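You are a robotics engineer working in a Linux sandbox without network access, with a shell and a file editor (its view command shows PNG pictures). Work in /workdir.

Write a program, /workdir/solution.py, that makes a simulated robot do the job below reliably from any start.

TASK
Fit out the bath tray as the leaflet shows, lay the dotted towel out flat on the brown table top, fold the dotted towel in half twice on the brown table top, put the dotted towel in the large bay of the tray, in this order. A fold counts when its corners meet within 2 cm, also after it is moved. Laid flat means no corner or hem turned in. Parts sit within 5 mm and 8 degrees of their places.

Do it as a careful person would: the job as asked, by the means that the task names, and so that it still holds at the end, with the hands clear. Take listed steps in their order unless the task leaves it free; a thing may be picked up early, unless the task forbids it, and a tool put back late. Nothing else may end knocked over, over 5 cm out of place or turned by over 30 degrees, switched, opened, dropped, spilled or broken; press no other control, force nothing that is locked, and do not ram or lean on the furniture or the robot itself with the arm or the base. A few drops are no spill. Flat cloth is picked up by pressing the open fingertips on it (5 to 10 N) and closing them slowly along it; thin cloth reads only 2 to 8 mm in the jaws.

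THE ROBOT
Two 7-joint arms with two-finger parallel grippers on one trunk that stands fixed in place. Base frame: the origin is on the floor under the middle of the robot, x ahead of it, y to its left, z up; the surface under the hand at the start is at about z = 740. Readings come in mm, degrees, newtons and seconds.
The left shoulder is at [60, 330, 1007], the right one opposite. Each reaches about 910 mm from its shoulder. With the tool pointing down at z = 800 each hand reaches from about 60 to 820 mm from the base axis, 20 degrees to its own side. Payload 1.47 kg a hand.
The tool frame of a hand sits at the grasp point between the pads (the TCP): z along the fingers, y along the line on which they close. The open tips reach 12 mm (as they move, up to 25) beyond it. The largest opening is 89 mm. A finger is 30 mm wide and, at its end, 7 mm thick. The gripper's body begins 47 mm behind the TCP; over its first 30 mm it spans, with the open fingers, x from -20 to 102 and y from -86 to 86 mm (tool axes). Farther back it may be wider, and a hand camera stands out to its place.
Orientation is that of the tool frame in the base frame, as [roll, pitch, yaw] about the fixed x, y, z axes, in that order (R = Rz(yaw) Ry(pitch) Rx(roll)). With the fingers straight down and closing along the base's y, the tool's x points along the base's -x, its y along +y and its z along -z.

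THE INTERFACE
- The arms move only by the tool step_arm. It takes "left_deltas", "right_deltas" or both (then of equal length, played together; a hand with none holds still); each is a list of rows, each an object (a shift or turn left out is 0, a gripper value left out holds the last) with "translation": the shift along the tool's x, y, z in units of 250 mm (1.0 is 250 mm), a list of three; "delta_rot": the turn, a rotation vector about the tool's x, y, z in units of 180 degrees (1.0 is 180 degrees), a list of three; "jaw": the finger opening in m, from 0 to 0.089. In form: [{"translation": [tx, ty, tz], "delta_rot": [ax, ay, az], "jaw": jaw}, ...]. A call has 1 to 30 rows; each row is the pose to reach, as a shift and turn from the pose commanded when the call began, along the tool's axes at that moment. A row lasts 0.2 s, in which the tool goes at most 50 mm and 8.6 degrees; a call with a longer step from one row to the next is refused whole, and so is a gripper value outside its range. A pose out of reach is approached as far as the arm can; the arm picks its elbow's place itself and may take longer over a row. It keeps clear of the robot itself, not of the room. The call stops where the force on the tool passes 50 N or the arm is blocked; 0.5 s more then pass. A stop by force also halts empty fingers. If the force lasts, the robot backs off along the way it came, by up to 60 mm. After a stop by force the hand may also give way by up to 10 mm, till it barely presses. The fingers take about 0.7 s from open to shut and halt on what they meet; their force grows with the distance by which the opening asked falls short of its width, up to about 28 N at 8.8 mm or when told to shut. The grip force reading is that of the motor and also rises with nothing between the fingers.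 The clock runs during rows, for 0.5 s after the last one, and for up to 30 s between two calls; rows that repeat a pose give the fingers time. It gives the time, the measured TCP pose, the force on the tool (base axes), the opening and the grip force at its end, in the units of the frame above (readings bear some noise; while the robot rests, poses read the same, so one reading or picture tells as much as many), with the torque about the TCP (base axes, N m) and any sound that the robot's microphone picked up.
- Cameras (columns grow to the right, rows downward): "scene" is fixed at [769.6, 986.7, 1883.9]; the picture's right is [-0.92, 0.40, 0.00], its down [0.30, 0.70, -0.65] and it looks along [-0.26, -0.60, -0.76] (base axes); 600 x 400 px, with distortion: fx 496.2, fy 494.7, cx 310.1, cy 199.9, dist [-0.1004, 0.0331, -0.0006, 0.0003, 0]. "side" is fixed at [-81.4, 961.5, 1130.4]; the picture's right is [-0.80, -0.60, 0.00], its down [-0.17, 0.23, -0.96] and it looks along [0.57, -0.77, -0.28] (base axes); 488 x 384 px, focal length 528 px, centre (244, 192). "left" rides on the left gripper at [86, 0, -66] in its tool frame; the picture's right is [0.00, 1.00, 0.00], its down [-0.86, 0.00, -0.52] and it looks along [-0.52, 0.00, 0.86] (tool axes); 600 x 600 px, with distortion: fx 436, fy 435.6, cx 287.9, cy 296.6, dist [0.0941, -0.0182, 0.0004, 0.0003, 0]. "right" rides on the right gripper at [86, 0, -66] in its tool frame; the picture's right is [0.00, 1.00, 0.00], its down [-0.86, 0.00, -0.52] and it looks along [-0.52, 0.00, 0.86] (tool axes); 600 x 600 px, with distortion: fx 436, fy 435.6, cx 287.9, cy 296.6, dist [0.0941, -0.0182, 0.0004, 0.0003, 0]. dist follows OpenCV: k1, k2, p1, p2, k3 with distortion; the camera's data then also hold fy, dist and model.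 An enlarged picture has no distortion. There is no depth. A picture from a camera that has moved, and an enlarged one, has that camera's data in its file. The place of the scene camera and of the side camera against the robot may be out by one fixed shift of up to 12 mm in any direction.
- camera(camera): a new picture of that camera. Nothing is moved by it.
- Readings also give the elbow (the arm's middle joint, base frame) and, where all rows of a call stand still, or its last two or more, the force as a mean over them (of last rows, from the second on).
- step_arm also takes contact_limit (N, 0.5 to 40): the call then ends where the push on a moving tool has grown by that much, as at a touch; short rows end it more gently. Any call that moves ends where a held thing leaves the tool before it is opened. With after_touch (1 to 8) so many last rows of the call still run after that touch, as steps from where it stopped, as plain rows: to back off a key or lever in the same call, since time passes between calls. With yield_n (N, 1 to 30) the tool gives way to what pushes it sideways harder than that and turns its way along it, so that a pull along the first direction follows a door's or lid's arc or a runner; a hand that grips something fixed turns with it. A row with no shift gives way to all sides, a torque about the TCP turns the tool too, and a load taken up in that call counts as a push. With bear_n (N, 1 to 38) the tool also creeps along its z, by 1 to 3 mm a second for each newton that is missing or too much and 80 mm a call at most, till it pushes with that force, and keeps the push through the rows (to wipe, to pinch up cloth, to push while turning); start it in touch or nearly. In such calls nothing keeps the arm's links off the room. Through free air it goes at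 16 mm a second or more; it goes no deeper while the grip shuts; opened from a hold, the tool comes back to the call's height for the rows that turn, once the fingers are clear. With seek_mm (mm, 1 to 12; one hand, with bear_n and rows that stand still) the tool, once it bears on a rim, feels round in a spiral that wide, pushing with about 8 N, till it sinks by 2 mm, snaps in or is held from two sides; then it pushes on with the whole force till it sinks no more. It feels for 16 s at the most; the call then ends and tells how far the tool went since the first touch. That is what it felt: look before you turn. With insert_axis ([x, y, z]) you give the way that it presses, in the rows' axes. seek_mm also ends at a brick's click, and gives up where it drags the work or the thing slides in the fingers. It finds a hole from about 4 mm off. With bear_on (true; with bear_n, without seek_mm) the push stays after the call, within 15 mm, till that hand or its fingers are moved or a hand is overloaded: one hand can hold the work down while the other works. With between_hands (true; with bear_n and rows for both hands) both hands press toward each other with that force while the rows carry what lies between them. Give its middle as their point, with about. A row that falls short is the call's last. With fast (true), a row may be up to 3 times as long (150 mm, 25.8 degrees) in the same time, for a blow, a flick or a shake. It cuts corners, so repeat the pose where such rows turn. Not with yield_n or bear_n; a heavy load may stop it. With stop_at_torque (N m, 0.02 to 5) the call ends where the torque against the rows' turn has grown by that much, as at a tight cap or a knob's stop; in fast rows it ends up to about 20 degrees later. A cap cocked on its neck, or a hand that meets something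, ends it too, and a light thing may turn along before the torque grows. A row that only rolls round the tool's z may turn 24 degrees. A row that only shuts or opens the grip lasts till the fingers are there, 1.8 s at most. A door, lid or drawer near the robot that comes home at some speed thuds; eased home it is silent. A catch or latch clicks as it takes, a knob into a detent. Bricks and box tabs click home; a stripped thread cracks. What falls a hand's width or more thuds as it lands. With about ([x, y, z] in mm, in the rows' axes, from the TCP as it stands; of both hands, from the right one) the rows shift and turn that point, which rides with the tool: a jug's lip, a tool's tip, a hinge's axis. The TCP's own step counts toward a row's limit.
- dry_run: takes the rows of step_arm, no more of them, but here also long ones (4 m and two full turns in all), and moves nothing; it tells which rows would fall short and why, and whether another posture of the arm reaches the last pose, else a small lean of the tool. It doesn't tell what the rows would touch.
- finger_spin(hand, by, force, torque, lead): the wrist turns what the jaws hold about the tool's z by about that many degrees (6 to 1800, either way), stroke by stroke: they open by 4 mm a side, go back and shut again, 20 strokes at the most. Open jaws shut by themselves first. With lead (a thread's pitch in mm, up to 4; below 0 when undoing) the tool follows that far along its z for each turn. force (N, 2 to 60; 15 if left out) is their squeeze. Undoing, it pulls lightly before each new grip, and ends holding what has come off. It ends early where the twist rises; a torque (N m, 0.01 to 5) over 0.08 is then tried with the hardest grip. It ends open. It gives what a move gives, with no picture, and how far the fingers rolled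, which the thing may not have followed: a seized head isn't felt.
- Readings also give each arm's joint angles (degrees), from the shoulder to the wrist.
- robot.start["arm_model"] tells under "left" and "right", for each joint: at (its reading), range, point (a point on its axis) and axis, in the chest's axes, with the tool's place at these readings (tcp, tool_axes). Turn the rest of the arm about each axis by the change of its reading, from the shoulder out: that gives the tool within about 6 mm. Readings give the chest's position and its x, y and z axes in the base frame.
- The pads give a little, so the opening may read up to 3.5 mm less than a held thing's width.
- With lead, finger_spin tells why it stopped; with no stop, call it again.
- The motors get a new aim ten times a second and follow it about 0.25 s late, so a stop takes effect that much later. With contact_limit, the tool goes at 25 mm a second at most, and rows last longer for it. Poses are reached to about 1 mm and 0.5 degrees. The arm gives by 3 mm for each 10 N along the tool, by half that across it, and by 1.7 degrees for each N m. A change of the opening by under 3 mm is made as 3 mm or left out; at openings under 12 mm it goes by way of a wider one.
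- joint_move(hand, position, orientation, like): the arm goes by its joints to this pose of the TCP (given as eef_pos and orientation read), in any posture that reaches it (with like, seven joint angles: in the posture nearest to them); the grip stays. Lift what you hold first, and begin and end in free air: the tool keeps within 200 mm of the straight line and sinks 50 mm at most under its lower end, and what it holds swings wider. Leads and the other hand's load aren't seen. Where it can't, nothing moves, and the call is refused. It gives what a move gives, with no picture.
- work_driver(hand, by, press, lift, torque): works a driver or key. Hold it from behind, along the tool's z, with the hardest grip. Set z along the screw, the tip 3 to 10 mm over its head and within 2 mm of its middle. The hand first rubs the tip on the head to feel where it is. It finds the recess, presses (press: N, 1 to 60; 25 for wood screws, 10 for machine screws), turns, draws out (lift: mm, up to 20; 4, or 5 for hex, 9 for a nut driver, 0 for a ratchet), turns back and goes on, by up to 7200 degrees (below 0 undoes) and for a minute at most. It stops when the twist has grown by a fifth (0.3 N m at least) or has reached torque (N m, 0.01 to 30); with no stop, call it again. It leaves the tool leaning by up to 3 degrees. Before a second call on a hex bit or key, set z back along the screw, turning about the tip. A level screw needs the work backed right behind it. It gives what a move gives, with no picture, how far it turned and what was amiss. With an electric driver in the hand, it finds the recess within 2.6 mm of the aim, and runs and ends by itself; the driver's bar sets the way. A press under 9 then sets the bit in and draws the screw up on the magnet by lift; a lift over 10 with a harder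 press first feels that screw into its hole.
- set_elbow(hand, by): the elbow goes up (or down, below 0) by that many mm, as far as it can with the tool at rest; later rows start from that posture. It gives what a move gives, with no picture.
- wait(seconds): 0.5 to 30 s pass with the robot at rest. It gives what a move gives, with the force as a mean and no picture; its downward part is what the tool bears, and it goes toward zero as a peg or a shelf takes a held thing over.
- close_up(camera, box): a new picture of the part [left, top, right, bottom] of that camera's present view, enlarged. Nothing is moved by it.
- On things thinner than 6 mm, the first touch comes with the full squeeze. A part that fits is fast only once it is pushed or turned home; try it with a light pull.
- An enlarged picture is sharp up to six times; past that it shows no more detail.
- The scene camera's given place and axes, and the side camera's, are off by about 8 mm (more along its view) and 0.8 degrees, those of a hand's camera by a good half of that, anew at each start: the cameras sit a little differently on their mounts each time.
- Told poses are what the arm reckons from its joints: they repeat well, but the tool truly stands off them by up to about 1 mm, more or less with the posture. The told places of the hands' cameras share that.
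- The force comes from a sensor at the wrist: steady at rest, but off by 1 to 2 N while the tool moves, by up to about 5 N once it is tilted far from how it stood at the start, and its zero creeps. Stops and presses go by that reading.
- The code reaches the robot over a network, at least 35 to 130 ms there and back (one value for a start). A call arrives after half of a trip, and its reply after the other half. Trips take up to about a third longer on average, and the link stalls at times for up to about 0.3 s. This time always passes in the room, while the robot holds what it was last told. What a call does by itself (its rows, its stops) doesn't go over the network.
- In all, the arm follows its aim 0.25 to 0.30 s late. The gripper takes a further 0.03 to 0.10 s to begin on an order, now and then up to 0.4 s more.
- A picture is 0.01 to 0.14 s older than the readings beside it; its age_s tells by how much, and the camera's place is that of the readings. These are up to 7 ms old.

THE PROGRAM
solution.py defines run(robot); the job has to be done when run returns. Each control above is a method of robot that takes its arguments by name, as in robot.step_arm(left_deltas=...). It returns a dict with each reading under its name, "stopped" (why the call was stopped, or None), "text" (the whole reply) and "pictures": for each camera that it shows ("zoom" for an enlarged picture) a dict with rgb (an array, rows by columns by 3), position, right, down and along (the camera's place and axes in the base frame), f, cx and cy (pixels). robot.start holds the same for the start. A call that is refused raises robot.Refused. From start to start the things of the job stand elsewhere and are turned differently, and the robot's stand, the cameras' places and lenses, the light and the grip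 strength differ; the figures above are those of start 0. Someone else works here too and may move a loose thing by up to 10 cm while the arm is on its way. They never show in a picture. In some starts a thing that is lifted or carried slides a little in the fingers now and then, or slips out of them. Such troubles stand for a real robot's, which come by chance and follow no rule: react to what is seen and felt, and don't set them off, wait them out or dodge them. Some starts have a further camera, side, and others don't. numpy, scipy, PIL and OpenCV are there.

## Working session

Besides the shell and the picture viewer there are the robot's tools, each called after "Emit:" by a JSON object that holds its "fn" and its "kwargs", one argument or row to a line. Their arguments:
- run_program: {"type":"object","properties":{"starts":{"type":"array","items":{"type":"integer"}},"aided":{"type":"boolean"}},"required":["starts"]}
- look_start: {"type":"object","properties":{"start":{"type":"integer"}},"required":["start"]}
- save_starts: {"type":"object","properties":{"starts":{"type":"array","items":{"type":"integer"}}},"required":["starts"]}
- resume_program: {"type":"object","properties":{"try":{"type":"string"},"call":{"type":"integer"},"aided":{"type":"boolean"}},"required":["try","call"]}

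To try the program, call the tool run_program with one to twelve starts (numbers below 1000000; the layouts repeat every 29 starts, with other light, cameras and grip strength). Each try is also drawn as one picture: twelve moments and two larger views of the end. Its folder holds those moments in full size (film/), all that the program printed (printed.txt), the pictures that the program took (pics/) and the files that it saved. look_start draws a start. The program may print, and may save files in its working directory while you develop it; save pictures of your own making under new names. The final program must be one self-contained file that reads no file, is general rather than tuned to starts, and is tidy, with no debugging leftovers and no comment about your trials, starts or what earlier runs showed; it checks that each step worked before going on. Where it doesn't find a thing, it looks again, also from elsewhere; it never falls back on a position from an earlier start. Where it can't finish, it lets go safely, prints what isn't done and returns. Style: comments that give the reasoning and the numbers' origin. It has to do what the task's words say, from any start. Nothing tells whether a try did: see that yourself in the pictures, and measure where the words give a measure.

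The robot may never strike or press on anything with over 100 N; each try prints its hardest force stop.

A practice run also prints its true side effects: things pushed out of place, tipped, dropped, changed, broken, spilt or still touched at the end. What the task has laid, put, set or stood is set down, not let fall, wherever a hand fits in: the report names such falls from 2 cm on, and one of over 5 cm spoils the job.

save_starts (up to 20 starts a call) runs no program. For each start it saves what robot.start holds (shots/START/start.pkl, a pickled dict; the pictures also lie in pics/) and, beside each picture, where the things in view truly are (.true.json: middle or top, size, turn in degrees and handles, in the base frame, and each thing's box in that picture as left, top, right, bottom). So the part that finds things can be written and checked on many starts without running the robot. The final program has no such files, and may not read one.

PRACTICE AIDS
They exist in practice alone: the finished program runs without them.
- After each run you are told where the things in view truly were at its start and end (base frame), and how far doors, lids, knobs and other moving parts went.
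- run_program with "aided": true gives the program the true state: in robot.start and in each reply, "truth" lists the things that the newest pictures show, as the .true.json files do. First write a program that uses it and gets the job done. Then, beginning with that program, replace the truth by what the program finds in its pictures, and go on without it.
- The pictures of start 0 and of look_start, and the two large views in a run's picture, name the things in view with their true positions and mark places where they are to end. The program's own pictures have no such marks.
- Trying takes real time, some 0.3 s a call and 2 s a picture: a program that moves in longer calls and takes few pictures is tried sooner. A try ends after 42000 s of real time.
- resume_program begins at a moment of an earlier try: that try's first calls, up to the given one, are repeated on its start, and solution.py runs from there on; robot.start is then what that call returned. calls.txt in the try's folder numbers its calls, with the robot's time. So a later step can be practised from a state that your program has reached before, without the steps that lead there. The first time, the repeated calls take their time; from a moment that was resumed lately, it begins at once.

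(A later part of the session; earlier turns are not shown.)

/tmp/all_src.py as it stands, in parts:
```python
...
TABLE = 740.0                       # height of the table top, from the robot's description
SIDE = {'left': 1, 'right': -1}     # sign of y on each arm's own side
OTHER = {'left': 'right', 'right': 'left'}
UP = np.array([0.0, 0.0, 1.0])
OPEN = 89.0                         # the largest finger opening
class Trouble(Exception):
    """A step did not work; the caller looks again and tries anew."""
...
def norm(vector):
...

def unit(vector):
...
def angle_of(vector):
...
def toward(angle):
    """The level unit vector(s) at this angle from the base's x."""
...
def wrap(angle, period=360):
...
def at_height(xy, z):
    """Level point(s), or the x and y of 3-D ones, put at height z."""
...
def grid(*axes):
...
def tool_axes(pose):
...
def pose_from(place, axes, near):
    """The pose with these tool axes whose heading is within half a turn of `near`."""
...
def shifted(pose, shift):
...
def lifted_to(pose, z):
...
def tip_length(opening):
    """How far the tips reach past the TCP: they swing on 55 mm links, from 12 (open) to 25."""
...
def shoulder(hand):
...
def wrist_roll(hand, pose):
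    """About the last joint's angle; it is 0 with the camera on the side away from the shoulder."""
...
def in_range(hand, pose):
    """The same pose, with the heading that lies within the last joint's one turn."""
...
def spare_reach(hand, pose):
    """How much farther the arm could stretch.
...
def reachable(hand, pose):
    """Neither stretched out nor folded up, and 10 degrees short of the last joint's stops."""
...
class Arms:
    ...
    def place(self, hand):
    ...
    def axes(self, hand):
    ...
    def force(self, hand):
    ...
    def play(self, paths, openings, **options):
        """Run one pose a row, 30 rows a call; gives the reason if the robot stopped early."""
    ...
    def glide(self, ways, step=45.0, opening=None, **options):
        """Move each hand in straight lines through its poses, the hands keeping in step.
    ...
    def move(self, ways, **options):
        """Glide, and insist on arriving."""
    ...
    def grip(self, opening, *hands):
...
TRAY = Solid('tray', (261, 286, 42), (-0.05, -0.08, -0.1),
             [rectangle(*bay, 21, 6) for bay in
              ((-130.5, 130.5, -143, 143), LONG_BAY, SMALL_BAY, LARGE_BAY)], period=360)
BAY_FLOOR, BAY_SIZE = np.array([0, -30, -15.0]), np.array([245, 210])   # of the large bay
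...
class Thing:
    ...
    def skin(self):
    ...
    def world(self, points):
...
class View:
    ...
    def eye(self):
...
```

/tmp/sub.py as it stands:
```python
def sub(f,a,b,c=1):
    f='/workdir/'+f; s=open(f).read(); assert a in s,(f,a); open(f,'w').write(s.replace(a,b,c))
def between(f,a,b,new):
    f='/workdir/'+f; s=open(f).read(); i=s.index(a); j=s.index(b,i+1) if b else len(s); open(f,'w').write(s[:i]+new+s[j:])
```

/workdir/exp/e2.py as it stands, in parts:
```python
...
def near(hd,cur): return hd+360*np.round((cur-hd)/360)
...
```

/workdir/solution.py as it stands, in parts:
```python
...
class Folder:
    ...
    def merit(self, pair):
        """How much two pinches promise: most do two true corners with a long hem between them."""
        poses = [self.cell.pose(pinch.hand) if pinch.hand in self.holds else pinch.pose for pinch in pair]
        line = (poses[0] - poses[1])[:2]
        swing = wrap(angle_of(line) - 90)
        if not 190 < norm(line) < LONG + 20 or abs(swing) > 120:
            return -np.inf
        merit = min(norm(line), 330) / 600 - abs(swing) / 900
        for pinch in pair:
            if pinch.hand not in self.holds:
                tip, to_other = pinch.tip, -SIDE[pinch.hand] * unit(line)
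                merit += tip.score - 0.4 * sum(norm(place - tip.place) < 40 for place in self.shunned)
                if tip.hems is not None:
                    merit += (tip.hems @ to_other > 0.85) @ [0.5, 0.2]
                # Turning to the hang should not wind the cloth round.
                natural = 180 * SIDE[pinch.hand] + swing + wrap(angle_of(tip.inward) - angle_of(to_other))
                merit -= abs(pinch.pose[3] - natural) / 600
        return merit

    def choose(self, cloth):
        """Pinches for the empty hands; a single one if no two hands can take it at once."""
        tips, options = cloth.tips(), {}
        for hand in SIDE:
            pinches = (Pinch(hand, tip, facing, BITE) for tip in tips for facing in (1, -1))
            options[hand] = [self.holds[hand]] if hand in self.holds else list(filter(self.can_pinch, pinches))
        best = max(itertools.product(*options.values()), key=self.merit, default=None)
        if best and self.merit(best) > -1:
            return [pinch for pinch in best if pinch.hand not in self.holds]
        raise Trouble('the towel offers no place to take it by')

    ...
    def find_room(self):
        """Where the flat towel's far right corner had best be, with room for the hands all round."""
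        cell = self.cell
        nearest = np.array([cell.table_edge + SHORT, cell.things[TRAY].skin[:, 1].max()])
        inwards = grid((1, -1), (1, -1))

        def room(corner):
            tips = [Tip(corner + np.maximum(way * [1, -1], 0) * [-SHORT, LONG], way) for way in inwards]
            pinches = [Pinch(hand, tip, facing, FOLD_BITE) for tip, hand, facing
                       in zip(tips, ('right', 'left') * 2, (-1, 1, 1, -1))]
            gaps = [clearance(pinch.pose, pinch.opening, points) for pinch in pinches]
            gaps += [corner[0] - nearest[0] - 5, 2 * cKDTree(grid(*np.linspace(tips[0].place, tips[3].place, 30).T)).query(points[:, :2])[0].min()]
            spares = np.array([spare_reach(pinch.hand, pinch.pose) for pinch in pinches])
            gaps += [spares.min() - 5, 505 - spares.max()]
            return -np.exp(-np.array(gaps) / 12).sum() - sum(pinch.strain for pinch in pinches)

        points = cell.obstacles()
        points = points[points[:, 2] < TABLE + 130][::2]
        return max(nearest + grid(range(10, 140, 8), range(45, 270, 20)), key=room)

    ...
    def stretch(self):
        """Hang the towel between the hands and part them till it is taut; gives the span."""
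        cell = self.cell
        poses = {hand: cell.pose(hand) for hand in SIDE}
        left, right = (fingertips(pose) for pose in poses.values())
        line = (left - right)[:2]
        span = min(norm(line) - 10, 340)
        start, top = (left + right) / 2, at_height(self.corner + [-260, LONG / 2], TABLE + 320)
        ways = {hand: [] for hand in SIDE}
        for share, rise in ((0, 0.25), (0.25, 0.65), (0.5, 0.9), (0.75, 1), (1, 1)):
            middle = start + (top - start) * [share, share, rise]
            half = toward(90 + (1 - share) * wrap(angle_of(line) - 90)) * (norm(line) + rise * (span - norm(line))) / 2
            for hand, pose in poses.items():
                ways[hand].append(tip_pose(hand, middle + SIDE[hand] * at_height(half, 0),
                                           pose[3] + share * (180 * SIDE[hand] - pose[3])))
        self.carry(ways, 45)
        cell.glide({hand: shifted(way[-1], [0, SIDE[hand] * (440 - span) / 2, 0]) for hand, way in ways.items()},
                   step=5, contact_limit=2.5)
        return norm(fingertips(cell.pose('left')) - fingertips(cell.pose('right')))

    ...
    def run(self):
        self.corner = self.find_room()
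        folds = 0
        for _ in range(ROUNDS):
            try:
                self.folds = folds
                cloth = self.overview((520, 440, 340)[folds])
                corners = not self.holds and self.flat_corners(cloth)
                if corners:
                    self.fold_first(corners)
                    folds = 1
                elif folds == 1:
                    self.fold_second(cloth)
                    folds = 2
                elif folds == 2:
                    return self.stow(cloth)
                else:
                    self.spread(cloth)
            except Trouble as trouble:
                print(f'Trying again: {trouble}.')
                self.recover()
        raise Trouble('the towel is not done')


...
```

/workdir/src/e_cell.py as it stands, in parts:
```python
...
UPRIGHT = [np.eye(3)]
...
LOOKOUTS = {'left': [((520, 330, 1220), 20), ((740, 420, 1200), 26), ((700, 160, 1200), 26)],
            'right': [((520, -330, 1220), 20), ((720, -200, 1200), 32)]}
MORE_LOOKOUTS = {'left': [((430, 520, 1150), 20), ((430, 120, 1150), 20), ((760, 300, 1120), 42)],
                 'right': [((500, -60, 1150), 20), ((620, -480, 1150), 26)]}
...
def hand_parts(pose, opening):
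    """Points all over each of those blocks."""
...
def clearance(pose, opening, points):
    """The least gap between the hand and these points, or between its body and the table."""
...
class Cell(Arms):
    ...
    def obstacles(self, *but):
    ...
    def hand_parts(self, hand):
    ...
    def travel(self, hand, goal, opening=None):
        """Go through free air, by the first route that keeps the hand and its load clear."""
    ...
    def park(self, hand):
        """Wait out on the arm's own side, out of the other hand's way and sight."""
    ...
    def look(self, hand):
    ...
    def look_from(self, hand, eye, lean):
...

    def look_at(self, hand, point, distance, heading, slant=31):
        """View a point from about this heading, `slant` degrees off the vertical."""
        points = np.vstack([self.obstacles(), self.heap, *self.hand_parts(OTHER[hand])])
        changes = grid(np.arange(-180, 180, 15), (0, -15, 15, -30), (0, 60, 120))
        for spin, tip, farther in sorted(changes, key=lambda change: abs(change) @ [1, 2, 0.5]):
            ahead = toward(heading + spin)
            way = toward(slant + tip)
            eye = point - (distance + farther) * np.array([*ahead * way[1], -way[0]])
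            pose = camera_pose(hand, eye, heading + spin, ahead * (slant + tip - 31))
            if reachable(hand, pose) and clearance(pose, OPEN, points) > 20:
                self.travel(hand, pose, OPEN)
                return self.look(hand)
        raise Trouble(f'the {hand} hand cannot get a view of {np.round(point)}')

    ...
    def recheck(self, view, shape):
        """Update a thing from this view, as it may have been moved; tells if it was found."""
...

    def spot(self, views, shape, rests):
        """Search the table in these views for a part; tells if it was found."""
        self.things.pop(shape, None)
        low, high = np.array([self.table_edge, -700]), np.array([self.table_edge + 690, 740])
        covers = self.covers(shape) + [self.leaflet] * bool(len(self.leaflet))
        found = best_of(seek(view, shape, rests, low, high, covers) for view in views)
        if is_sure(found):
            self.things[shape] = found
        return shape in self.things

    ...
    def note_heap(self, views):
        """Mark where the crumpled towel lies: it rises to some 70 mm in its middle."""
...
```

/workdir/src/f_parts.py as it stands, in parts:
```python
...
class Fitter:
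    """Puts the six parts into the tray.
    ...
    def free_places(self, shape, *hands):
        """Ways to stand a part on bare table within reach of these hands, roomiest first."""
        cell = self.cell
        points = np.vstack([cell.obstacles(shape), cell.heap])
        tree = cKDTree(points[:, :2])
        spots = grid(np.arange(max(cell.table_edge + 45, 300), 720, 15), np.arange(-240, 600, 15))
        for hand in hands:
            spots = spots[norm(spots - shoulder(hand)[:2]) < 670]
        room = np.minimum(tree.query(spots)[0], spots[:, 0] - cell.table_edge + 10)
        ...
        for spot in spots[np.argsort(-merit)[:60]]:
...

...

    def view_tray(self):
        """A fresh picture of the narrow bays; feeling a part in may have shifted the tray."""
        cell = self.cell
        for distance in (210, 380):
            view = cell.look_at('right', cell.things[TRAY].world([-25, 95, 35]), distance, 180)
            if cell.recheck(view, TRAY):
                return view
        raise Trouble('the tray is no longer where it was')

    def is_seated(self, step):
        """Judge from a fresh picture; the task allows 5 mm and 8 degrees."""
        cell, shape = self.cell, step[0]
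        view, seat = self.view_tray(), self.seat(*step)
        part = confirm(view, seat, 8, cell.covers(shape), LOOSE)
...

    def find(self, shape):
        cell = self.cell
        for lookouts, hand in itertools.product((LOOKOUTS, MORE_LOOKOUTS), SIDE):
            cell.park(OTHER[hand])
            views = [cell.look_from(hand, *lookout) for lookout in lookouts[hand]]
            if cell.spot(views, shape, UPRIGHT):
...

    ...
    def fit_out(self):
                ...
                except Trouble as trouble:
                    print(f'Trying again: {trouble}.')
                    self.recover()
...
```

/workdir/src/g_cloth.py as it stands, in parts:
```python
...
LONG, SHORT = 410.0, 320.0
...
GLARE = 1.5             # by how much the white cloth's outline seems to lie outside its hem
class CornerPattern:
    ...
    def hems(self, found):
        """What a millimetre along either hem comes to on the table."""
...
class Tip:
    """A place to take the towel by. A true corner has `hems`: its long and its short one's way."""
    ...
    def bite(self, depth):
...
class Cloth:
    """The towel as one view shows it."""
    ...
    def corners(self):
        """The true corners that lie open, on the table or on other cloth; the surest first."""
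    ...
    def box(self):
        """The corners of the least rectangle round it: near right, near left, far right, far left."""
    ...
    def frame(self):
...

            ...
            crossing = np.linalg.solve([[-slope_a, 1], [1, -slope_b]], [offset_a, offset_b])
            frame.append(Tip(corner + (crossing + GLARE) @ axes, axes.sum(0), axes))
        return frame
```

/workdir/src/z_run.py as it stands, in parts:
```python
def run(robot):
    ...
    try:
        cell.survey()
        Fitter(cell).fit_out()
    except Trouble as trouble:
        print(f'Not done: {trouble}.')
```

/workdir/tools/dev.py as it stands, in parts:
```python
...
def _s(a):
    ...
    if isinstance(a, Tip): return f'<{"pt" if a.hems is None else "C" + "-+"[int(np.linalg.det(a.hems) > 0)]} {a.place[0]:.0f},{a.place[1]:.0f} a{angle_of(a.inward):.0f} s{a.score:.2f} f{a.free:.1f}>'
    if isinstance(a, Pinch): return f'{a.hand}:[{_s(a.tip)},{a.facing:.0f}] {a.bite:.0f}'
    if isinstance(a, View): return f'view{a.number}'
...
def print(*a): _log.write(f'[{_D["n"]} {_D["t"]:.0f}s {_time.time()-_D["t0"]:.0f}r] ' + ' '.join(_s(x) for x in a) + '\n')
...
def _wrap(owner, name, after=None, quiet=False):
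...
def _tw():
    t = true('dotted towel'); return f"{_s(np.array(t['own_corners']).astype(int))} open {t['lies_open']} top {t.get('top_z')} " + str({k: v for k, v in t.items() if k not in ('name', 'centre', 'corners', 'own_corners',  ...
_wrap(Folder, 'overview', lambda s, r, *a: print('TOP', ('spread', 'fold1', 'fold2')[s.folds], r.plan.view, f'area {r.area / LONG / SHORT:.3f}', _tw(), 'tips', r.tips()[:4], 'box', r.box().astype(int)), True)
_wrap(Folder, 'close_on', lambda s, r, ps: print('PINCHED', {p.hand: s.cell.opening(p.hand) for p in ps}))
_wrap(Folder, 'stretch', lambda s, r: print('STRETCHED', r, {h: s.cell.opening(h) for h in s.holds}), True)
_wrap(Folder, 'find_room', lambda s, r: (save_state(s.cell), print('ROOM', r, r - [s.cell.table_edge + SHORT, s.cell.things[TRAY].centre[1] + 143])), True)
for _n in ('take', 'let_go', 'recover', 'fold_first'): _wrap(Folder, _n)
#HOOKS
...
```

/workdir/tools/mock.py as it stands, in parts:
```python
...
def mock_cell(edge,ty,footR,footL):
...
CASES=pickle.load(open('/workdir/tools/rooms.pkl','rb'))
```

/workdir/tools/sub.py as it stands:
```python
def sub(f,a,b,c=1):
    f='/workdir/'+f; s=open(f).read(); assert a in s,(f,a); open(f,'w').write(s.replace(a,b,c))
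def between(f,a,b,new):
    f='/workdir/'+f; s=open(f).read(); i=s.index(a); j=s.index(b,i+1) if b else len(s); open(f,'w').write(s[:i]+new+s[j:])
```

```bash
cd /workdir && cp src/h_towel.py exp/h_towel_old.txt && cat > src/h_towel.py <<'E'


# ---------------------------------------------------------------------------------------------
# Handling cloth
# ---------------------------------------------------------------------------------------------

LAYER = 1.9             # the cloth's thickness, as the fingertips feel it
BITE = 36.0             # how far in from a corner the inner finger comes down
AHEAD, LEFTWARD = np.eye(2)


def fingertips(pose):
    return pose[:3] + tool_axes(pose)[:, 2] * tip_length(0)


def tip_pose(hand, point, heading, lean=(0, 0)):
    """The pose with the shut fingertips at this point, leaning if it is too far or too near."""
    pose = np.array([*point, heading, *lean], float)
    outward = unit(pose[:2] - shoulder(hand)[:2])
    for _ in range(20):
        pose[:3] += point - fingertips(pose)
        spare = spare_reach(hand, pose)
        if 14 < spare < 500:
            break
        pose[4:] += 2 * outward * np.sign(100 - spare)
    return pose


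def trail(end, forward, drop, run, thickness):
    """Points for the fingertips that lay down cloth which hangs `drop` below them.

    Its lower end lands while the hand is already moving on, so it trails and is not tucked under.
    """
    marks = ((run + 55, drop + 35), (0.8 * run, 0.8 * drop), (0.42 * run, 0.38 * drop),
             (30, thickness + 20), (0, thickness))
    return [at_height(end - back * forward, TABLE + height) for back, height in marks]


class Pinch:
    """A hand's way to take cloth: the jaws close along the tip's inward way.

    With a `bite`, the inner finger comes down that far in from the edge and stays, while the
    outer one sweeps the edge up to it. Without, both close on the tip's place and raise a ridge.
    """

    def __init__(self, hand, tip, facing, opening, bite=None, layers=1):
        self.hand, self.tip, self.facing, self.opening, self.bite = hand, tip, facing, opening, bite
        point = at_height(tip.bite(bite - opening / 2 if bite else 0), TABLE)
        pose = in_range(hand, [*point, angle_of(tip.inward) + 90 * facing, 0, 0])
        roll = wrist_roll(hand, pose)
        heading = pose[3] + SIDE[hand] * (np.clip(roll, -158, 158) - roll)
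        self.inward = toward(heading - 90 * facing)
        # At the edge of several layers it leans, so that the outer finger meets the table.
        lean = self.inward * np.degrees(LAYER * (layers - 1) / opening)
        self.pose = tip_pose(hand, point, heading, lean)
        self.strain = norm(self.pose[4:] - lean)
        self.hover = tip_pose(hand, point + 140 * UP, heading)


def corner_pinch(hand, tip, facing):
    return Pinch(hand, tip, facing, BITE + 10, BITE)


class ClothHands:
    """Looks at the towel, takes it, carries it and lets go of it."""

    def __init__(self, cell):
        self.cell = cell
        self.centre = None      # about where the towel is
        self.outline = None     # as the last overview showed it
        self.holds = {}         # by hand: the pinch with which it has the towel

    # Looking -----------------------------------------------------------------------------------

    def find(self):
        cell = self.cell
        for lookouts in (LOOKOUTS, MORE_LOOKOUTS):
            if len(cell.heap) == 0:
                cell.note_heap([view for hand in SIDE for view in cell.scan(hand, lookouts)])
        if len(cell.heap) == 0:
            raise Trouble('the towel was not found')
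        self.centre, cell.heap = np.median(cell.heap, 0)[:2], np.empty((0, 3))

    def overview(self, height, hand='left'):
        """See the whole towel from above, with a hand that holds nothing."""
        cell = self.cell
        if self.centre is None:
            self.find()
        if hand in self.holds or not self.holds and self.centre[1] < -180:
            hand = 'right'
        if OTHER[hand] not in self.holds:
            cell.park(OTHER[hand])
        for _ in range(3):
            # Aimed short of the middle, as the fingers fill the picture's lowest third.
            point = at_height(self.centre - 0.22 * height * AHEAD, TABLE)
            view = cell.look_at(hand, point, height, 180, 10)
            cloth = Cloth(view, self.centre, 330, covers=cell.hand_parts(OTHER[hand]))
            if cloth.area < 5000:
                self.centre = None
                raise Trouble('the towel is no longer where it was')
            last, self.centre, self.outline = self.centre, cloth.box().mean(0), cloth.outline
            if self.holds or not cloth.cut.any() or norm(self.centre - last) < 15:
                break
        return cloth

    def aim(self, pinch, leeway):
        """Go over the place and look again; a corner is measured anew from there."""
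        cell, hand, tip = self.cell, pinch.hand, pinch.tip
        cell.travel(hand, pinch.hover, OPEN)
        cloth = Cloth(cell.look(hand), tip.place, 110, covers=cell.hand_parts(OTHER[hand]))
        for seen in cloth.tips() if pinch.bite == BITE else ():
            shift = norm(seen.place - tip.place)
            if shift < leeway and seen.inward @ tip.inward > 0.6:
                aimed = corner_pinch(hand, seen, pinch.facing)
                better = seen.hems is not None or tip.hems is None or shift > 10
                return aimed if better and self.can_pinch(aimed) else pinch
        shifts = cKDTree(self.outline).query(cloth.outline[~cloth.cut])[0]
        if len(shifts) == 0 or np.quantile(shifts, 0.6) > leeway / 2:
            raise Trouble('the towel has moved')
        return pinch

    # Taking and letting go ---------------------------------------------------------------------

    def is_clear(self, hand, way, opening):
        points = self.cell.obstacles()
        return (all(reachable(hand, pose) for pose in way)
                and all(clearance(pose, opening, points) > 4 for pose in way[::-1]))

    def first_clear(self, plans):
        for ways in plans:
            if all(self.is_clear(hand, way, 40) for hand, way in ways.items()):
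                return ways
        raise Trouble('there is no room to lay the towel')

    def can_pinch(self, pinch):
        return (pinch.strain < 7 and pinch.pose[0] > self.cell.table_edge
                and self.is_clear(pinch.hand, [pinch.hover, pinch.pose], pinch.opening))

    def touch(self, poses):
        """Feel down toward these poses; gives them as they are at the first touch."""
        cell, touches = self.cell, {}
        cell.move({hand: shifted(pose, 20 * UP) for hand, pose in poses.items()})
        for hand, pose in poses.items():
            cell.glide({hand: shifted(pose, -5 * UP)}, step=3.5, contact_limit=3)
            touches[hand] = lifted_to(pose, cell.place(hand)[2] + 0.3 * max(cell.force(hand)[2], 0))
        return touches

    def close_on(self, pinches):
        """Press the open fingertips down, shut them slowly and lift what they have."""
        cell, opening = self.cell, pinches[0].opening
        cell.grip(opening, *[pinch.hand for pinch in pinches])
        touches = self.touch({pinch.hand: pinch.pose for pinch in pinches})
        openings = np.r_[opening, np.linspace(opening, 0, int(opening / 6) + 2), 0, 0]
        # Arm and pads give 0.45 mm a newton, so 3.5 mm past the first touch press with 8 N. The
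        # tips reach farther as they shut, which they do a row late.
        rises = tip_length(np.minimum(openings + 5, opening)) - tip_length(opening) - 3.5
        rises[1::2] += 0.4      # a row that moved the fingers alone would wait for them
        paths = {}
        for pinch in pinches:
            drifts = np.outer(opening - openings, pinch.inward) * (0.5 if pinch.bite else 0)
            paths[pinch.hand] = [shifted(touches[pinch.hand], by) for by in at_height(drifts, rises)]
        cell.play(paths, openings)
        cell.glide({hand: shifted(path[-1], 25 * UP) for hand, path in paths.items()}, step=15)
        self.holds.update({pinch.hand: pinch for pinch in pinches if self.has_cloth(pinch.hand)})

    def has_cloth(self, hand):
        return self.cell.opening(hand) > 1.0

    def take(self, *pinches):
        """Pinch with these hands at once; one that misses looks and tries again."""
        if not all(map(self.can_pinch, pinches)):
            raise Trouble('the hands cannot take the towel where it lies')
        for leeway in (25, 50, 50):
            self.close_on([self.aim(pinch, leeway) for pinch in pinches])
            pinches = [pinch for pinch in pinches if pinch.hand not in self.holds]
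            if not pinches:
                return
        raise Trouble(f'the {pinches[0].hand} hand does not get hold of the towel')

    def carry(self, ways, step=30):
        self.cell.move(ways, step=step)
        if not all(map(self.has_cloth, self.holds)):
            raise Trouble('the towel slipped out')

    def let_go(self, outwards, height=2):
        """Open, and lay the pinched end flat with the inner finger, as the cloth keeps a bend.

        The finger swings round the bend, so it presses the end down and does not drag the towel.
        """
        cell, paths = self.cell, {}
        swing = ((5, 8), (11, 8), (15, 12), (15, 18), (30, 18), (37, 10), (39, 0), (39, 0),
                 (39, 25), (25, 65), (10, 105))
        for hand, outward in outwards.items():
            pose = cell.pose(hand)
            root = at_height(fingertips(pose), TABLE + height)
            for share in (1, 0.75, 0.5, 0):
                paths[hand] = [tip_pose(hand, root + [*share * out * outward, rise], pose[3])
                               for out, rise in swing]
                if self.is_clear(hand, paths[hand], 30):
                    break
            self.holds.pop(hand, None)
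        cell.play(paths, [30] * len(swing))

    # Smoothing ---------------------------------------------------------------------------------

    def point_at(self, hand, place, way):
        """Bring the shut fingers over a place, broadside to this way; gives the pose down there."""
        cell = self.cell
        pinches = [Pinch(hand, Tip(place, way), facing, 20) for facing in (1, -1)]
        pinches.sort(key=lambda pinch: abs(pinch.pose[3] - cell.pose(hand)[3]))
        for pinch in pinches:
            if self.is_clear(hand, [pinch.pose], pinch.opening):
                return pinch.pose
        raise Trouble(f'the {hand} hand cannot get at the towel')

    def skim(self, corners):
        """Stroke out these hands' corners, just clear of flat cloth, which would stick to the pads."""
        ways = {}
        for hand, corner in corners.items():
            heading = self.point_at(hand, corner.place, corner.inward)[3]
            ways[hand] = [tip_pose(hand, at_height(corner.bite(depth), TABLE + height), heading)
                          for depth, height in ((55, 40), (55, 4.2), (-12, 4.2), (-12, 28))]
            self.cell.travel(hand, shifted(ways[hand][0], 40 * UP), 0)
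        self.cell.move({hand: way[0] for hand, way in ways.items()})
        self.cell.move(ways, step=12)
        self.cell.move({hand: shifted(way[0], 60 * UP) for hand, way in ways.items()})

    def tug(self, right, left, slack):
        """Press a fingertip on near each of two corners, and pull the wrinkles between them out."""
        cell, way = self.cell, unit(left.place - right.place)
        poses = {'right': self.point_at('right', right.bite(38), way),
                 'left': self.point_at('left', left.bite(38), way)}
        for hand, pose in poses.items():
            cell.travel(hand, shifted(pose, 70 * UP), 0)
        # Pressing with about 4 N, 10 mm past taut and back, so that the cloth does not snap back.
        marks = ((0, -2), (0, -2), (slack + 10, -2), (slack + 10, -2), (slack + 3, -2),
                 (slack + 3, -2), (slack + 3, 16))
        cell.move({hand: [shifted(pose, [*SIDE[hand] * way * apart / 2, rise]) for apart, rise in marks]
                   for hand, pose in self.touch(poses).items()}, step=9)
        cell.move({hand: shifted(pose, 90 * UP) for hand, pose in poses.items()})
E
cat > src/i_fold.py <<'E'


# ---------------------------------------------------------------------------------------------
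# Spreading, folding and stowing the towel
# ---------------------------------------------------------------------------------------------

# Lines between the corners of the flat towel's frame, from right to left, and their lengths.
SPANS = {(0, 1): LONG, (2, 3): LONG, (0, 3): np.hypot(LONG, SHORT), (2, 1): np.hypot(LONG, SHORT)}
INSET = 10.0            # of a folding pinch from the hem: the hem itself is held, and hangs straight


def corner_way(hand, points, facing, share):
    """Poses that lay a corner down along a trail without twisting it.

    One hem is spanned between the hands, and the other leaves the jaws downward at first and
    backward in the end. The cloth stays smooth if the pads' lower edge halves the angle between
    the two; `facing` tells which way the tool's x then points.
    """
    way = []
    for point, (cos, sin) in zip(points, toward([90, 100, 130, 165, 180])):
        edge = facing * unit([-share * cos, -SIDE[hand], 0.7 * sin])
        down = unit(edge * edge[2] - UP)
        pose = pose_from(point, np.array([edge, np.cross(down, edge), down]).T, way[-1][3] if way else 0)
        way.append(tip_pose(hand, point, (pose if way else in_range(hand, pose))[3], pose[4:]))
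    return way


class Folder(ClothHands):
    """Each step looks first, does one thing, and gives the step that is to follow.

    Pinched corners keep a kink, so the folds leave them alone: the towel is lifted by the line
    on which it is to be folded, its halves fall together, and it is laid down again.
    """

    def __init__(self, cell):
        super().__init__(cell)
        self.shunned = []       # places where pinching has led nowhere
        self.corner = self.find_room()

    def tray_side(self):
        return self.cell.things[TRAY].skin[:, 1].max()

    def find_room(self):
        """Where the flat towel's far right corner had best be, with room for the hands all round."""
        nearest = np.array([self.cell.table_edge + SHORT, self.tray_side()])
        points = self.cell.obstacles()
        points = points[points[:, 2] < TABLE + 130][::2]
        tree = cKDTree(points[:, :2])

        def room(corner):
            tips = map(Tip, corner + grid((-SHORT, 0), (0, LONG)), grid((1, -1), (1, -1)))
            pinches = list(map(corner_pinch, ('right', 'left') * 2, tips, (-1, 1, 1, -1)))
            spares = [spare_reach(pinch.hand, pinch.pose) for pinch in pinches]
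            towel = corner + grid(np.linspace(-SHORT, 0, 30), np.linspace(0, LONG, 30))
            gaps = [clearance(pinch.pose, pinch.opening, points) for pinch in pinches]
            gaps += [corner[0] - nearest[0] - 5, 2 * tree.query(towel)[0].min(),
                     min(spares) - 5, 505 - max(spares)]
            return -np.exp(-np.array(gaps) / 12).sum() - sum(pinch.strain for pinch in pinches)

        return max(nearest + grid(range(10, 140, 8), range(45, 270, 20)), key=room)

    # Spreading ---------------------------------------------------------------------------------

    def promise(self, pinch):
        return pinch.tip.score - 0.4 * sum(norm(place - pinch.tip.place) < 40 for place in self.shunned)

    def merit(self, pair):
        """How much two pinches promise: most do two true corners with a long hem between them."""
        left, right = (self.cell.pose(pinch.hand) if pinch.hand in self.holds else pinch.pose
                       for pinch in pair)
        line = (left - right)[:2]
        swing = wrap(angle_of(line) - 90)
        if norm(line) < 170 or abs(swing) > 120:
            return -np.inf
        merit = min(norm(line), 330) / 600 - abs(swing) / 900 - 0.8 * (norm(line) > LONG + 20)
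        for pinch in pair:
            if pinch.hand not in self.holds:
                tip, to_other = pinch.tip, -SIDE[pinch.hand] * unit(line)
                merit += self.promise(pinch)
                if tip.hems is not None:
                    merit += (tip.hems @ to_other > 0.85) @ [0.5, -0.3]
                # Turning to the hang should not wind the cloth round.
                twist = wrap(angle_of(tip.inward) - angle_of(to_other))
                merit -= abs(pinch.pose[3] - 180 * SIDE[pinch.hand] - swing - twist) / 600
        return merit

    def choose(self, cloth):
        """Pinches for the empty hands; a single one if no two hands can take it at once."""
        tips, options = cloth.tips(), {}
        for hand in SIDE:
            pinches = (corner_pinch(hand, tip, facing) for tip in tips for facing in (1, -1))
            options[hand] = ([self.holds[hand]] if hand in self.holds
                             else list(filter(self.can_pinch, pinches)))
        best = max(itertools.product(*options.values()), key=self.merit, default=None)
        if best and self.merit(best) > -1:
            return [pinch for pinch in best if pinch.hand not in self.holds]
        singles = options['left'] + options['right']
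        if self.holds or not singles:
            raise Trouble('the towel offers no place to take it by')
        return [max(singles, key=self.promise)]

    def stretch(self):
        """Hang the towel between the hands and part them till it is taut; gives the span."""
        cell = self.cell
        poses = {hand: cell.pose(hand) for hand in SIDE}
        left, right = (fingertips(pose) for pose in poses.values())
        apart, swing = norm((left - right)[:2]), wrap(angle_of(left - right) - 90)
        span = min(apart - 10, 340)
        start, top = (left + right) / 2, at_height(self.corner + [-260, LONG / 2], TABLE + 320)
        ways = {hand: [] for hand in SIDE}
        for share, rise in ((0, 0.25), (0.25, 0.65), (0.5, 0.9), (0.75, 1), (1, 1)):
            middle = start + (top - start) * [share, share, rise]
            half = at_height(toward(90 + (1 - share) * swing), 0) * (apart + rise * (span - apart)) / 2
            for hand, pose in poses.items():
                heading = pose[3] + share * (180 * SIDE[hand] - pose[3])
                ways[hand].append(tip_pose(hand, middle + SIDE[hand] * half, heading))
        self.carry(ways, 45)
        cell.glide({hand: shifted(way[-1], [0, SIDE[hand] * (440 - span) / 2, 0])
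                    for hand, way in ways.items()}, step=5, contact_limit=2.5)
        return norm(fingertips(cell.pose('left')) - fingertips(cell.pose('right')))

    def lay_plans(self, span, drop, facings=None):
        """Ways from the hang down and ahead to where the far hem is to lie, the best first."""
        shifts = ([0, 0], [-8, 10], [-16, 25], [-30, 45], [10, -10], [-45, 70])
        for shift, share in itertools.product(shifts, (1, 0.6, 0.25)):
            ways = {}
            for hand in SIDE:
                end = self.corner + shift + [-0.7 * BITE, 0.7 * BITE + span * (hand == 'left')]
                points = trail(end, AHEAD, drop, drop, 7)
                ways[hand] = (corner_way(hand, points, facings[hand], share) if facings
                              else [tip_pose(hand, point, 180 * SIDE[hand]) for point in points])
            yield ways

    def lay_by_hem(self, span):
        facings = {}
        for hand, pinch in self.holds.items():
            tip, other = pinch.tip, self.holds[OTHER[hand]].tip
            hem = other.place - tip.place if tip.hems is None else tip.hems[0]
            facings[hand] = np.sign(tool_axes(pinch.pose)[:2, 0] @ hem)
        self.carry(self.first_clear(self.lay_plans(span - 1, SHORT - 0.7 * BITE, facings)), 35)
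        self.let_go({hand: unit(AHEAD + SIDE[hand] * LEFTWARD) for hand in SIDE})

    def lay_by_diagonal(self, span):
        """It comes to lie with its two other corners open; the surer hand keeps its hold."""
        self.carry(self.first_clear(self.lay_plans(span - 10, 245)), 35)
        surer = max(SIDE, key=lambda hand: self.holds[hand].tip.score)
        tip = self.holds[surer].tip
        tip.place = self.cell.place(surer)[:2]
        freed = list(SIDE) if tip.hems is None else [OTHER[surer]]
        self.shunned = [self.cell.place(freed[0])[:2]]
        self.let_go({hand: SIDE[hand] * LEFTWARD for hand in freed})

    def draw_out(self, hand):
        """Lift the towel with one hand, and lay it down at its full length along the table."""
        cell = self.cell
        cell.park(OTHER[hand])
        pose, outward = cell.pose(hand), SIDE[hand] * LEFTWARD
        self.centre = self.corner + [-190, 270]
        points = [at_height(fingertips(pose), max(pose[2], TABLE + 380)),
                  *trail(self.centre + 230 * outward, outward, 370, 370, 7)]
        roll = np.clip(wrist_roll(hand, pose), -150, 150)
        way = [tip_pose(hand, point, angle_of(point - shoulder(hand)) + SIDE[hand] * (180 + roll))
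               for point in points]
        cell.travel(hand, way[0])
        self.carry(self.first_clear([{hand: way[1:]}]), 45)
        self.let_go({hand: 0 * outward})

    def spread(self):
        """Take the towel by two points and lay it down anew; the span tells which they were."""
        pinches = self.choose(self.overview(520))
        self.shunned += [pinch.tip.place for pinch in pinches]
        self.take(*pinches)
        self.shunned, self.centre = [], self.corner + [-SHORT / 2, LONG / 2]
        span = self.stretch() if len(self.holds) == 2 else 0
        # Between the jaws a short hem spans about 270, a long one 360 and a diagonal 450.
        if 320 < span < 415:
            self.lay_by_hem(span)
            self.unstroked = [2, 3]
            return self.smooth
        if span > 320:
            self.lay_by_diagonal(span)
        else:
            self.put_down()
        return self.spread

    def put_down(self):
        """Leave the towel to the hand that more surely has a corner, and let that lay it down."""
        keeper = max(self.holds, key=lambda hand: self.holds[hand].tip.score)
        if self.holds.pop(OTHER[keeper], None):
            self.cell.grip(OPEN, OTHER[keeper])
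        self.draw_out(keeper)

    def smooth(self):
        """Stroke the corners and pull out wrinkles; fold the towel once it lies flat."""
        cloth = self.overview(520)
        frame = cloth.frame()
        slacks = {(a, b): length - norm(frame[a].place - frame[b].place)
                  for (a, b), length in SPANS.items()}
        slackest = max(slacks, key=slacks.get)
        if slacks[slackest] > 50 or cloth.area < 0.88 * LONG * SHORT:
            return self.spread
        curled = self.unstroked + [k for k in range(4) if cloth.falls_short(frame[k].place) > 6]
        self.unstroked = []
        if curled:
            for pair in {k // 2 for k in curled}:
                self.skim({('right', 'left')[k % 2]: frame[k] for k in curled if k // 2 == pair})
        elif slacks[slackest] > 7:
            self.tug(*(frame[k] for k in slackest), slacks[slackest])
        elif cloth.area < 0.965 * LONG * SHORT:
            return self.spread
        else:
            self.fold_first(cloth)
            return self.fold_second
        return self.smooth

    # Folding -----------------------------------------------------------------------------------

    def fold_first(self, cloth):
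        """Lift it by the middles of its short hems, and lay it with the crease toward the robot."""
        cell = self.cell
        right, left = cloth.middle(0, 2), cloth.middle(1, 3)
        across = right.inward[::-1] * [1, -1]
        span = norm(left.place - right.place) - 2 * INSET + 4       # a little taut
        ends = [np.array([max(cell.table_edge + ahead, 300), self.tray_side() + aside])
                for aside in (255, 290, 330, 370) for ahead in (70, 45)]
        ways = self.first_clear(
            {hand: [tip_pose(hand, point, 90 * SIDE[hand])
                    for point in trail(end + SIDE[hand] * span / 2 * LEFTWARD, -AHEAD, 135, 165, 8)]
             for hand in SIDE} for end in ends)
        self.take(*[Pinch(hand, Tip(hem.bite(INSET), across), SIDE[hand], 62)
                    for hand, hem in (('right', right), ('left', left))])
        self.carry({hand: [tip_pose(hand, at_height(cell.place(hand), TABLE + 170), way[0][3]), *way]
                    for hand, way in ways.items()})
        self.centre = np.mean([way[-1][:2] for way in ways.values()], 0) + 55 * AHEAD
        self.let_go({hand: -AHEAD for hand in SIDE}, 3 * LAYER)

    def fold_second(self):
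        """Lift the strip by its middle, and lay it with the new crease toward the tray.

        A pinch takes both layers only at the first crease. The ridge that it raises runs right
        across, and is then gripped deep in its middle, so that the towel hangs level.
        """
        cell, cloth = self.cell, self.overview(440)
        if self.misfit(cloth, (SHORT / 2, LONG), (2, 3)) > self.tolerance:
            return self.spread
        crease = cloth.middle(0, 1)
        middle = crease.bite(SHORT / 4)
        end = np.array([middle[0], self.tray_side() + 130])
        points = [at_height(middle, TABLE + 225), *trail(end, -LEFTWARD, 195, 215, 12)]
        ways = self.first_clear([{'right': [tip_pose('right', point, -180) for point in points]}])
        cell.park('left')
        self.take(Pinch('right', Tip(crease.bite(14), cloth.middle(0, 2).inward), 1, 66))
        over = shifted(cell.pose('right'), [*middle - crease.bite(14), 0])
        cell.grip(30, 'right')
        cell.move({'right': [over, lifted_to(over, TABLE + tip_length(0) + 9)]}, step=15)
        cell.grip(0, 'right')
        self.carry(ways)
        self.centre = end + 75 * LEFTWARD
        self.let_go({'right': -LEFTWARD}, 5 * LAYER)
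        return self.stow

    def misfit(self, cloth, size, open_corners):
        return np.abs(cloth.sides() - np.repeat(size, 2)).max()

    def stow(self):
        """Take it by the second crease, and trail it into the bay over the tray's far wall."""
        cell, cloth = self.cell, self.overview(340)
        if self.misfit(cloth, (SHORT / 2, LONG / 2), (3,)) > self.tolerance:
            return self.spread
        cell.park('left')
        cell.view_tray()
        tray, crease = cell.things[TRAY], cloth.middle(0, 2)
        floor = tray.world(BAY_FLOOR)
        pinch = Pinch('right', crease, 1, STOW_BITE + 10, STOW_BITE, layers=4)
        way = [tip_pose('right', at_height(crease.bite(depth), TABLE + height), pinch.pose[3])
               for depth, height in ((80, 110), (130, 200), (130, 300))]
        way += [tip_pose('right', floor + tray.axes @ [ahead, 0, height], wrap(tray.yaw) - 270)
                for ahead, height in ((150, 295), (155, 180), (90, 145), (10, 80), (-42, 35), (STOW_BITE - 110, 14))]
        ways = self.first_clear([{'right': way}])
        self.take(pinch)
        self.carry(ways)
        self.centre = floor[:2]
        self.let_go({'right': 0 * AHEAD}, 22)
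        return self.inspect

    def inspect(self):
        cloth = self.overview(340, 'right')
        return None

    def recover(self):
        """Lift the empty hands clear, and lay down what still hangs."""
        cell = self.cell
        self.holds = {hand: pinch for hand, pinch in self.holds.items() if self.has_cloth(hand)}
        for hand in SIDE:
            if cell.place(hand)[2] < TABLE + 80:
                self.holds.pop(hand, None)
                cell.grip(30, hand)
                cell.glide({hand: lifted_to(cell.pose(hand), TABLE + 150)})
        if self.holds:
            self.put_down()

    def run(self, step=None):
        step, repeats = step or self.spread, 0
        self.tolerance = 45
        for _ in range(ROUNDS):
            try:
                following = step()
            except Trouble as trouble:
                print(f'Trying again: {trouble}.')
                following = step
                self.recover()
            if following is None:
                return
            repeats = repeats + 1 if following == step else 0
            step = following if repeats < 6 else self.spread
        raise Trouble('the towel is not done')


ROUNDS = 16
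STOW_BITE = 50
E
cat > /tmp/e.py <<'E'
exec(open('/workdir/tools/sub.py').read())
sub('src/g_cloth.py', """            frame.append(Tip(corner + (crossing + GLARE) @ axes, axes.sum(0), axes))
        return frame
""", """            frame.append(Tip(corner + (crossing + GLARE) @ axes, axes.sum(0)))
        return frame

    def middle(self, first, second):
        \"\"\"The middle of the side between two corners of the frame, facing the opposite one.\"\"\"
        places = np.array([corner.place for corner in self.frame()])
        middle = places[[first, second]].mean(0)
        return Tip(middle, places.mean(0) - middle)

    def sides(self):
        \"\"\"The lengths of the frame's right, left, near and far side.\"\"\"
        places = np.array([corner.place for corner in self.frame()])
        return norm(places[[0, 1, 0, 2]] - places[[2, 3, 1, 3]])

    def falls_short(self, place):
        return norm(self.outline - place).min()
""")
sub('src/e_cell.py', """    def look_at(self, hand, point,""", """    def scan(self, hand, lookouts):
        self.park(OTHER[hand])
        return [self.look_from(hand, *lookout) for lookout in lookouts[hand]]

    def look_at(self, hand, point,""")
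sub('src/f_parts.py', """        cell = self.cell
        for lookouts, hand in itertools.product((LOOKOUTS, MORE_LOOKOUTS), SIDE):
            cell.park(OTHER[hand])
            views = [cell.look_from(hand, *lookout) for lookout in lookouts[hand]]
            if cell.spot(views, shape, UPRIGHT):
""", """        for lookouts, hand in itertools.product((LOOKOUTS, MORE_LOOKOUTS), SIDE):
            if self.cell.spot(self.cell.scan(hand, lookouts), shape, UPRIGHT):
""")
sub('src/f_parts.py', '''    def view_tray(self):
        """A fresh picture of the narrow bays; feeling a part in may have shifted the tray."""
        cell = self.cell
        for distance in (210, 380):
            view = cell.look_at('right', cell.things[TRAY].world([-25, 95, 35]), distance, 180)
            if cell.recheck(view, TRAY):
                return view
        raise Trouble('the tray is no longer where it was')

''', '')
sub('src/f_parts.py', "self.view_tray()", "cell.view_tray()")
sub('src/e_cell.py', '''    def spot(self, views,''', '''    def view_tray(self):
        """A fresh picture of the narrow bays, by which the tray's place is brought up to date."""
        for distance in (210, 380):
            view = self.look_at('right', self.things[TRAY].world([-25, 95, 35]), distance, 180)
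            if self.recheck(view, TRAY):
                return view
        raise Trouble('the tray is no longer where it was')

    def spot(self, views,''')
sub('src/z_run.py', "        Fitter(cell).fit_out()\n", "        Fitter(cell).fit_out()\n        Folder(cell).run()\n")
s=open('/workdir/tools/dev.py').read()
a=s.index("_wrap(Folder, 'overview'"); b=s.index("_wrap(Folder, 'close_on'")
s=s[:a]+"""_wrap(Folder, 'overview', lambda s, r, *a: print('TOP', r.plan.view, f'area {r.area / LONG / SHORT:.3f}', _tw(), 'frame', np.array([t.place for t in r.frame()]).round().astype(int), 'sides', r.sides().round().astype(int), 'blunt', [round(r.falls_short(t.place)) for t in r.frame()], 'tips', r.tips()[:4]), True)
"""+s[b:]
s=s.replace("('take', 'let_go', 'recover', 'fold_first')","('take', 'let_go', 'recover', 'spread', 'smooth', 'skim', 'tug', 'draw_out', 'fold_first', 'fold_second', 'stow', 'inspect')")
s=s.replace("{a.bite:.0f}'","{a.opening:.0f}'")
open('/workdir/tools/dev.py','w').write(s)
E
python3 /tmp/e.py; cat > tools/mocktest.py <<'E'
exec(open('/workdir/tools/mock.py').read())
import traceback
for k,case in CASES.items():
    if len(sys.argv)>1 and str(k) not in sys.argv[1:]: continue
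    r,c=mock_cell(*case); t0=time.time(); f=Folder(c); c.view_tray=lambda: c.look_at('right', c.things[TRAY].world([-25, 95, 35]), 210, 180); print('##',k,case[:2],f.corner,f.corner-case[:2]-[320,0],'cpu %.1f'%(time.time()-t0),end=' ')
    r.towel=(f.corner+[-160,205],0.5,r.towel[2]); f.tolerance=45
    def attempt(name,fn):
        try: return fn()
        except Exception: print('\n   FAIL',name," | ".join(l.strip()[-50:] for l in traceback.format_exc().splitlines() if l.strip().startswith("File") or not l.startswith(" "))[-200:],end=''); f.holds={}; [c.glide({h:lifted_to(c.pose(h),max(900,c.place(h)[2]))}) for h in SIDE]
    for sp in (500,370,260):
        r.spans=[sp]; attempt(f'spread{sp}',f.spread)
    for h,i in (('left',1),('right',0)):
        F=f.overview(520).frame(); c.park('left'); attempt('draw'+h,lambda:(f.take(corner_pinch(h,F[i],SIDE[h])),f.draw_out(h)))
    F=f.overview(520).frame()
    for a,b in SPANS: attempt(f'tug{a}{b}',lambda:f.tug(F[a],F[b],10))
    f.unstroked=[0,1,2,3]; attempt('skim',f.smooth)
    attempt('fold1',lambda:f.fold_first(f.overview(520))); r.towel=(f.centre,0.5,(160,410))
    attempt('fold2',f.fold_second); r.towel=(f.centre,0.5,(160,205))
    attempt('stow',f.stow); r.towel=(f.centre,0.5,(205,160)); attempt('inspect',f.inspect)
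    seen={}; [seen.setdefault(l.split()[1],l) for l in r.log if not('gap' in l and ' -90.' in l)]; print(' sim',round(r.t),'cpu',round(time.time()-t0)); [print('   ',l) for l in list(seen.values())[:4]]
E
timeout 550 python3 tools/mocktest.py 2 18 21 8 2>&1 | cut -c1-260
```

```text
## 2 (195.0, -107.0) [549. 118.] [ 34. 225.] cpu 0.6 
   FAIL drawright t | "/workdir/tools/mocktest.py", line 13, in <lambda> | File "/tmp/all_src.py", line 1853, in draw_out | File "/tmp/all_src.py", line 1581, in first_clear | Trouble: there is no room to lay the towel sim 360 cpu 15
## 21 (395.0, -307.0) [ 749. -202.] [ 34. 105.] cpu 1.0  sim 350 cpu 14
```

```bash
cd /workdir && cat > /tmp/e.py <<'E'
exec(open('/workdir/tools/sub.py').read())
s=open('/workdir/src/i_fold.py').read()
a=s.index("        self.centre = self.corner + [-190, 270]"); b=s.index("        self.let_go({hand: 0 * outward})")
s=s[:a]+'''        roll = np.clip(wrist_roll(hand, pose), -150, 150)

        def with_roll(point):
            heading = angle_of(point - shoulder(hand)) + SIDE[hand] * (180 + roll)
            return tip_pose(hand, point, heading)

        end = np.array([self.corner[0] - 190, self.tray_side() + 330]) + 235 * outward
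        ways = self.first_clear({hand: list(map(with_roll, trail(end, outward, 370, run, 7)))}
                                for run in (370, 300, 230))
        cell.travel(hand, with_roll(at_height(fingertips(pose), TABLE + 420)))
        self.carry(ways, 45)
        self.centre = end - 210 * outward
'''+s[b:]
open('/workdir/src/i_fold.py','w').write(s)
E
python3 /tmp/e.py; timeout 570 python3 tools/mocktest.py 2>&1 | cut -c1-230
```

```text
## 0 (295.0, -107.0) [633.  -2.] [ 18. 105.] cpu 1.2  sim 363 cpu 19
## 1 (345.0, -157.0) [683. -32.] [ 18. 125.] cpu 1.1  sim 358 cpu 19
## 2 (195.0, -107.0) [549. 118.] [ 34. 225.] cpu 0.9  sim 369 cpu 20
## 3 (345.0, -207.0) [ 675. -142.] [10. 65.] cpu 1.0 
   FAIL skim n attempt | File "/tmp/all_src.py", line 1898, in smooth | File "/tmp/all_src.py", line 1668, in skim | File "/tmp/all_src.py", line 1662, in point_at | Trouble: the right hand cannot get at the towel sim 351 cpu 18
## 4 (395.0, -257.0) [ 733. -132.] [ 18. 125.] cpu 1.1  sim 358 cpu 19
## 7 (395.0, -257.0) [ 741. -192.] [26. 65.] cpu 1.3  sim 345 cpu 18
    call 105 right [ 750. -197.  768. -135.    0.    0.] gap 0
## 9 (395.0, -157.0) [ 733. -112.] [18. 45.] cpu 1.4 
   FAIL skim n attempt | File "/tmp/all_src.py", line 1898, in smooth | File "/tmp/all_src.py", line 1668, in skim | File "/tmp/all_src.py", line 1662, in point_at | Trouble: the right hand cannot get at the towel sim 364 cpu 20
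## 10 (245.0, -257.0) [ 583. -192.] [18. 65.] cpu 1.0 
   FAIL skim n attempt | File "/tmp/all_src.py", line 1898, in smooth | File "/tmp/all_src.py", line 1668, in skim | File "/tmp/all_src.py", line 1662, in point_at | Trouble: the right hand cannot get at the towel sim 355 cpu 19
    call 93 right [ 562. -170.  764. -142.    0.    0.] gap 0
## 14 (295.0, -207.0) [673. -82.] [ 58. 125.] cpu 1.0  sim 356 cpu 20
## 16 (245.0, -157.0) [599. 108.] [ 34. 265.] cpu 0.9 
   FAIL tug21 empt | "/workdir/tools/mocktest.py", line 15, in <lambda> | File "/tmp/all_src.py", line 1679, in tug | File "/tmp/all_src.py", line 1662, in point_at | Trouble: the right hand cannot get at the towel
   FAIL skim n attempt | File "/tmp/all_src.py", line 1898, in smooth | File "/tmp/all_src.py", line 1668, in skim | File "/tmp/all_src.py", line 1662, in point_at | Trouble: the right hand cannot get at the towel sim 345 cpu 21
## 17 (395.0, -207.0) [ 733. -122.] [18. 85.] cpu 1.5  sim 353 cpu 20
    call 101 right [ 408. -130.  768. -225.    0.    0.] gap 1
## 20 (345.0, -207.0) [ 707. -102.] [ 42. 105.] cpu 1.2  sim 352 cpu 19
## 21 (395.0, -307.0) [ 749. -202.] [ 34. 105.] cpu 1.2  sim 350 cpu 19
## 22 (395.0, -307.0) [ 725. -182.] [ 10. 125.] cpu 1.2  sim 362 cpu 20
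    call 94 right [ 704. -160.  764. -142.    0.    0.] gap 1
## 23 (395.0, -257.0) [ 749. -192.] [34. 65.] cpu 1.5  sim 345 cpu 19
## 24 (395.0, -157.0) [ 733. -112.] [18. 45.] cpu 1.5  sim 349 cpu 19
## 26 (295.0, -207.0) [633.  58.] [ 18. 265.] cpu 1.0 
   FAIL skim n attempt | File "/tmp/all_src.py", line 1898, in smooth | File "/tmp/all_src.py", line 1668, in skim | File "/tmp/all_src.py", line 1662, in point_at | Trouble: the right hand cannot get at the towel sim 355 cpu 20
```

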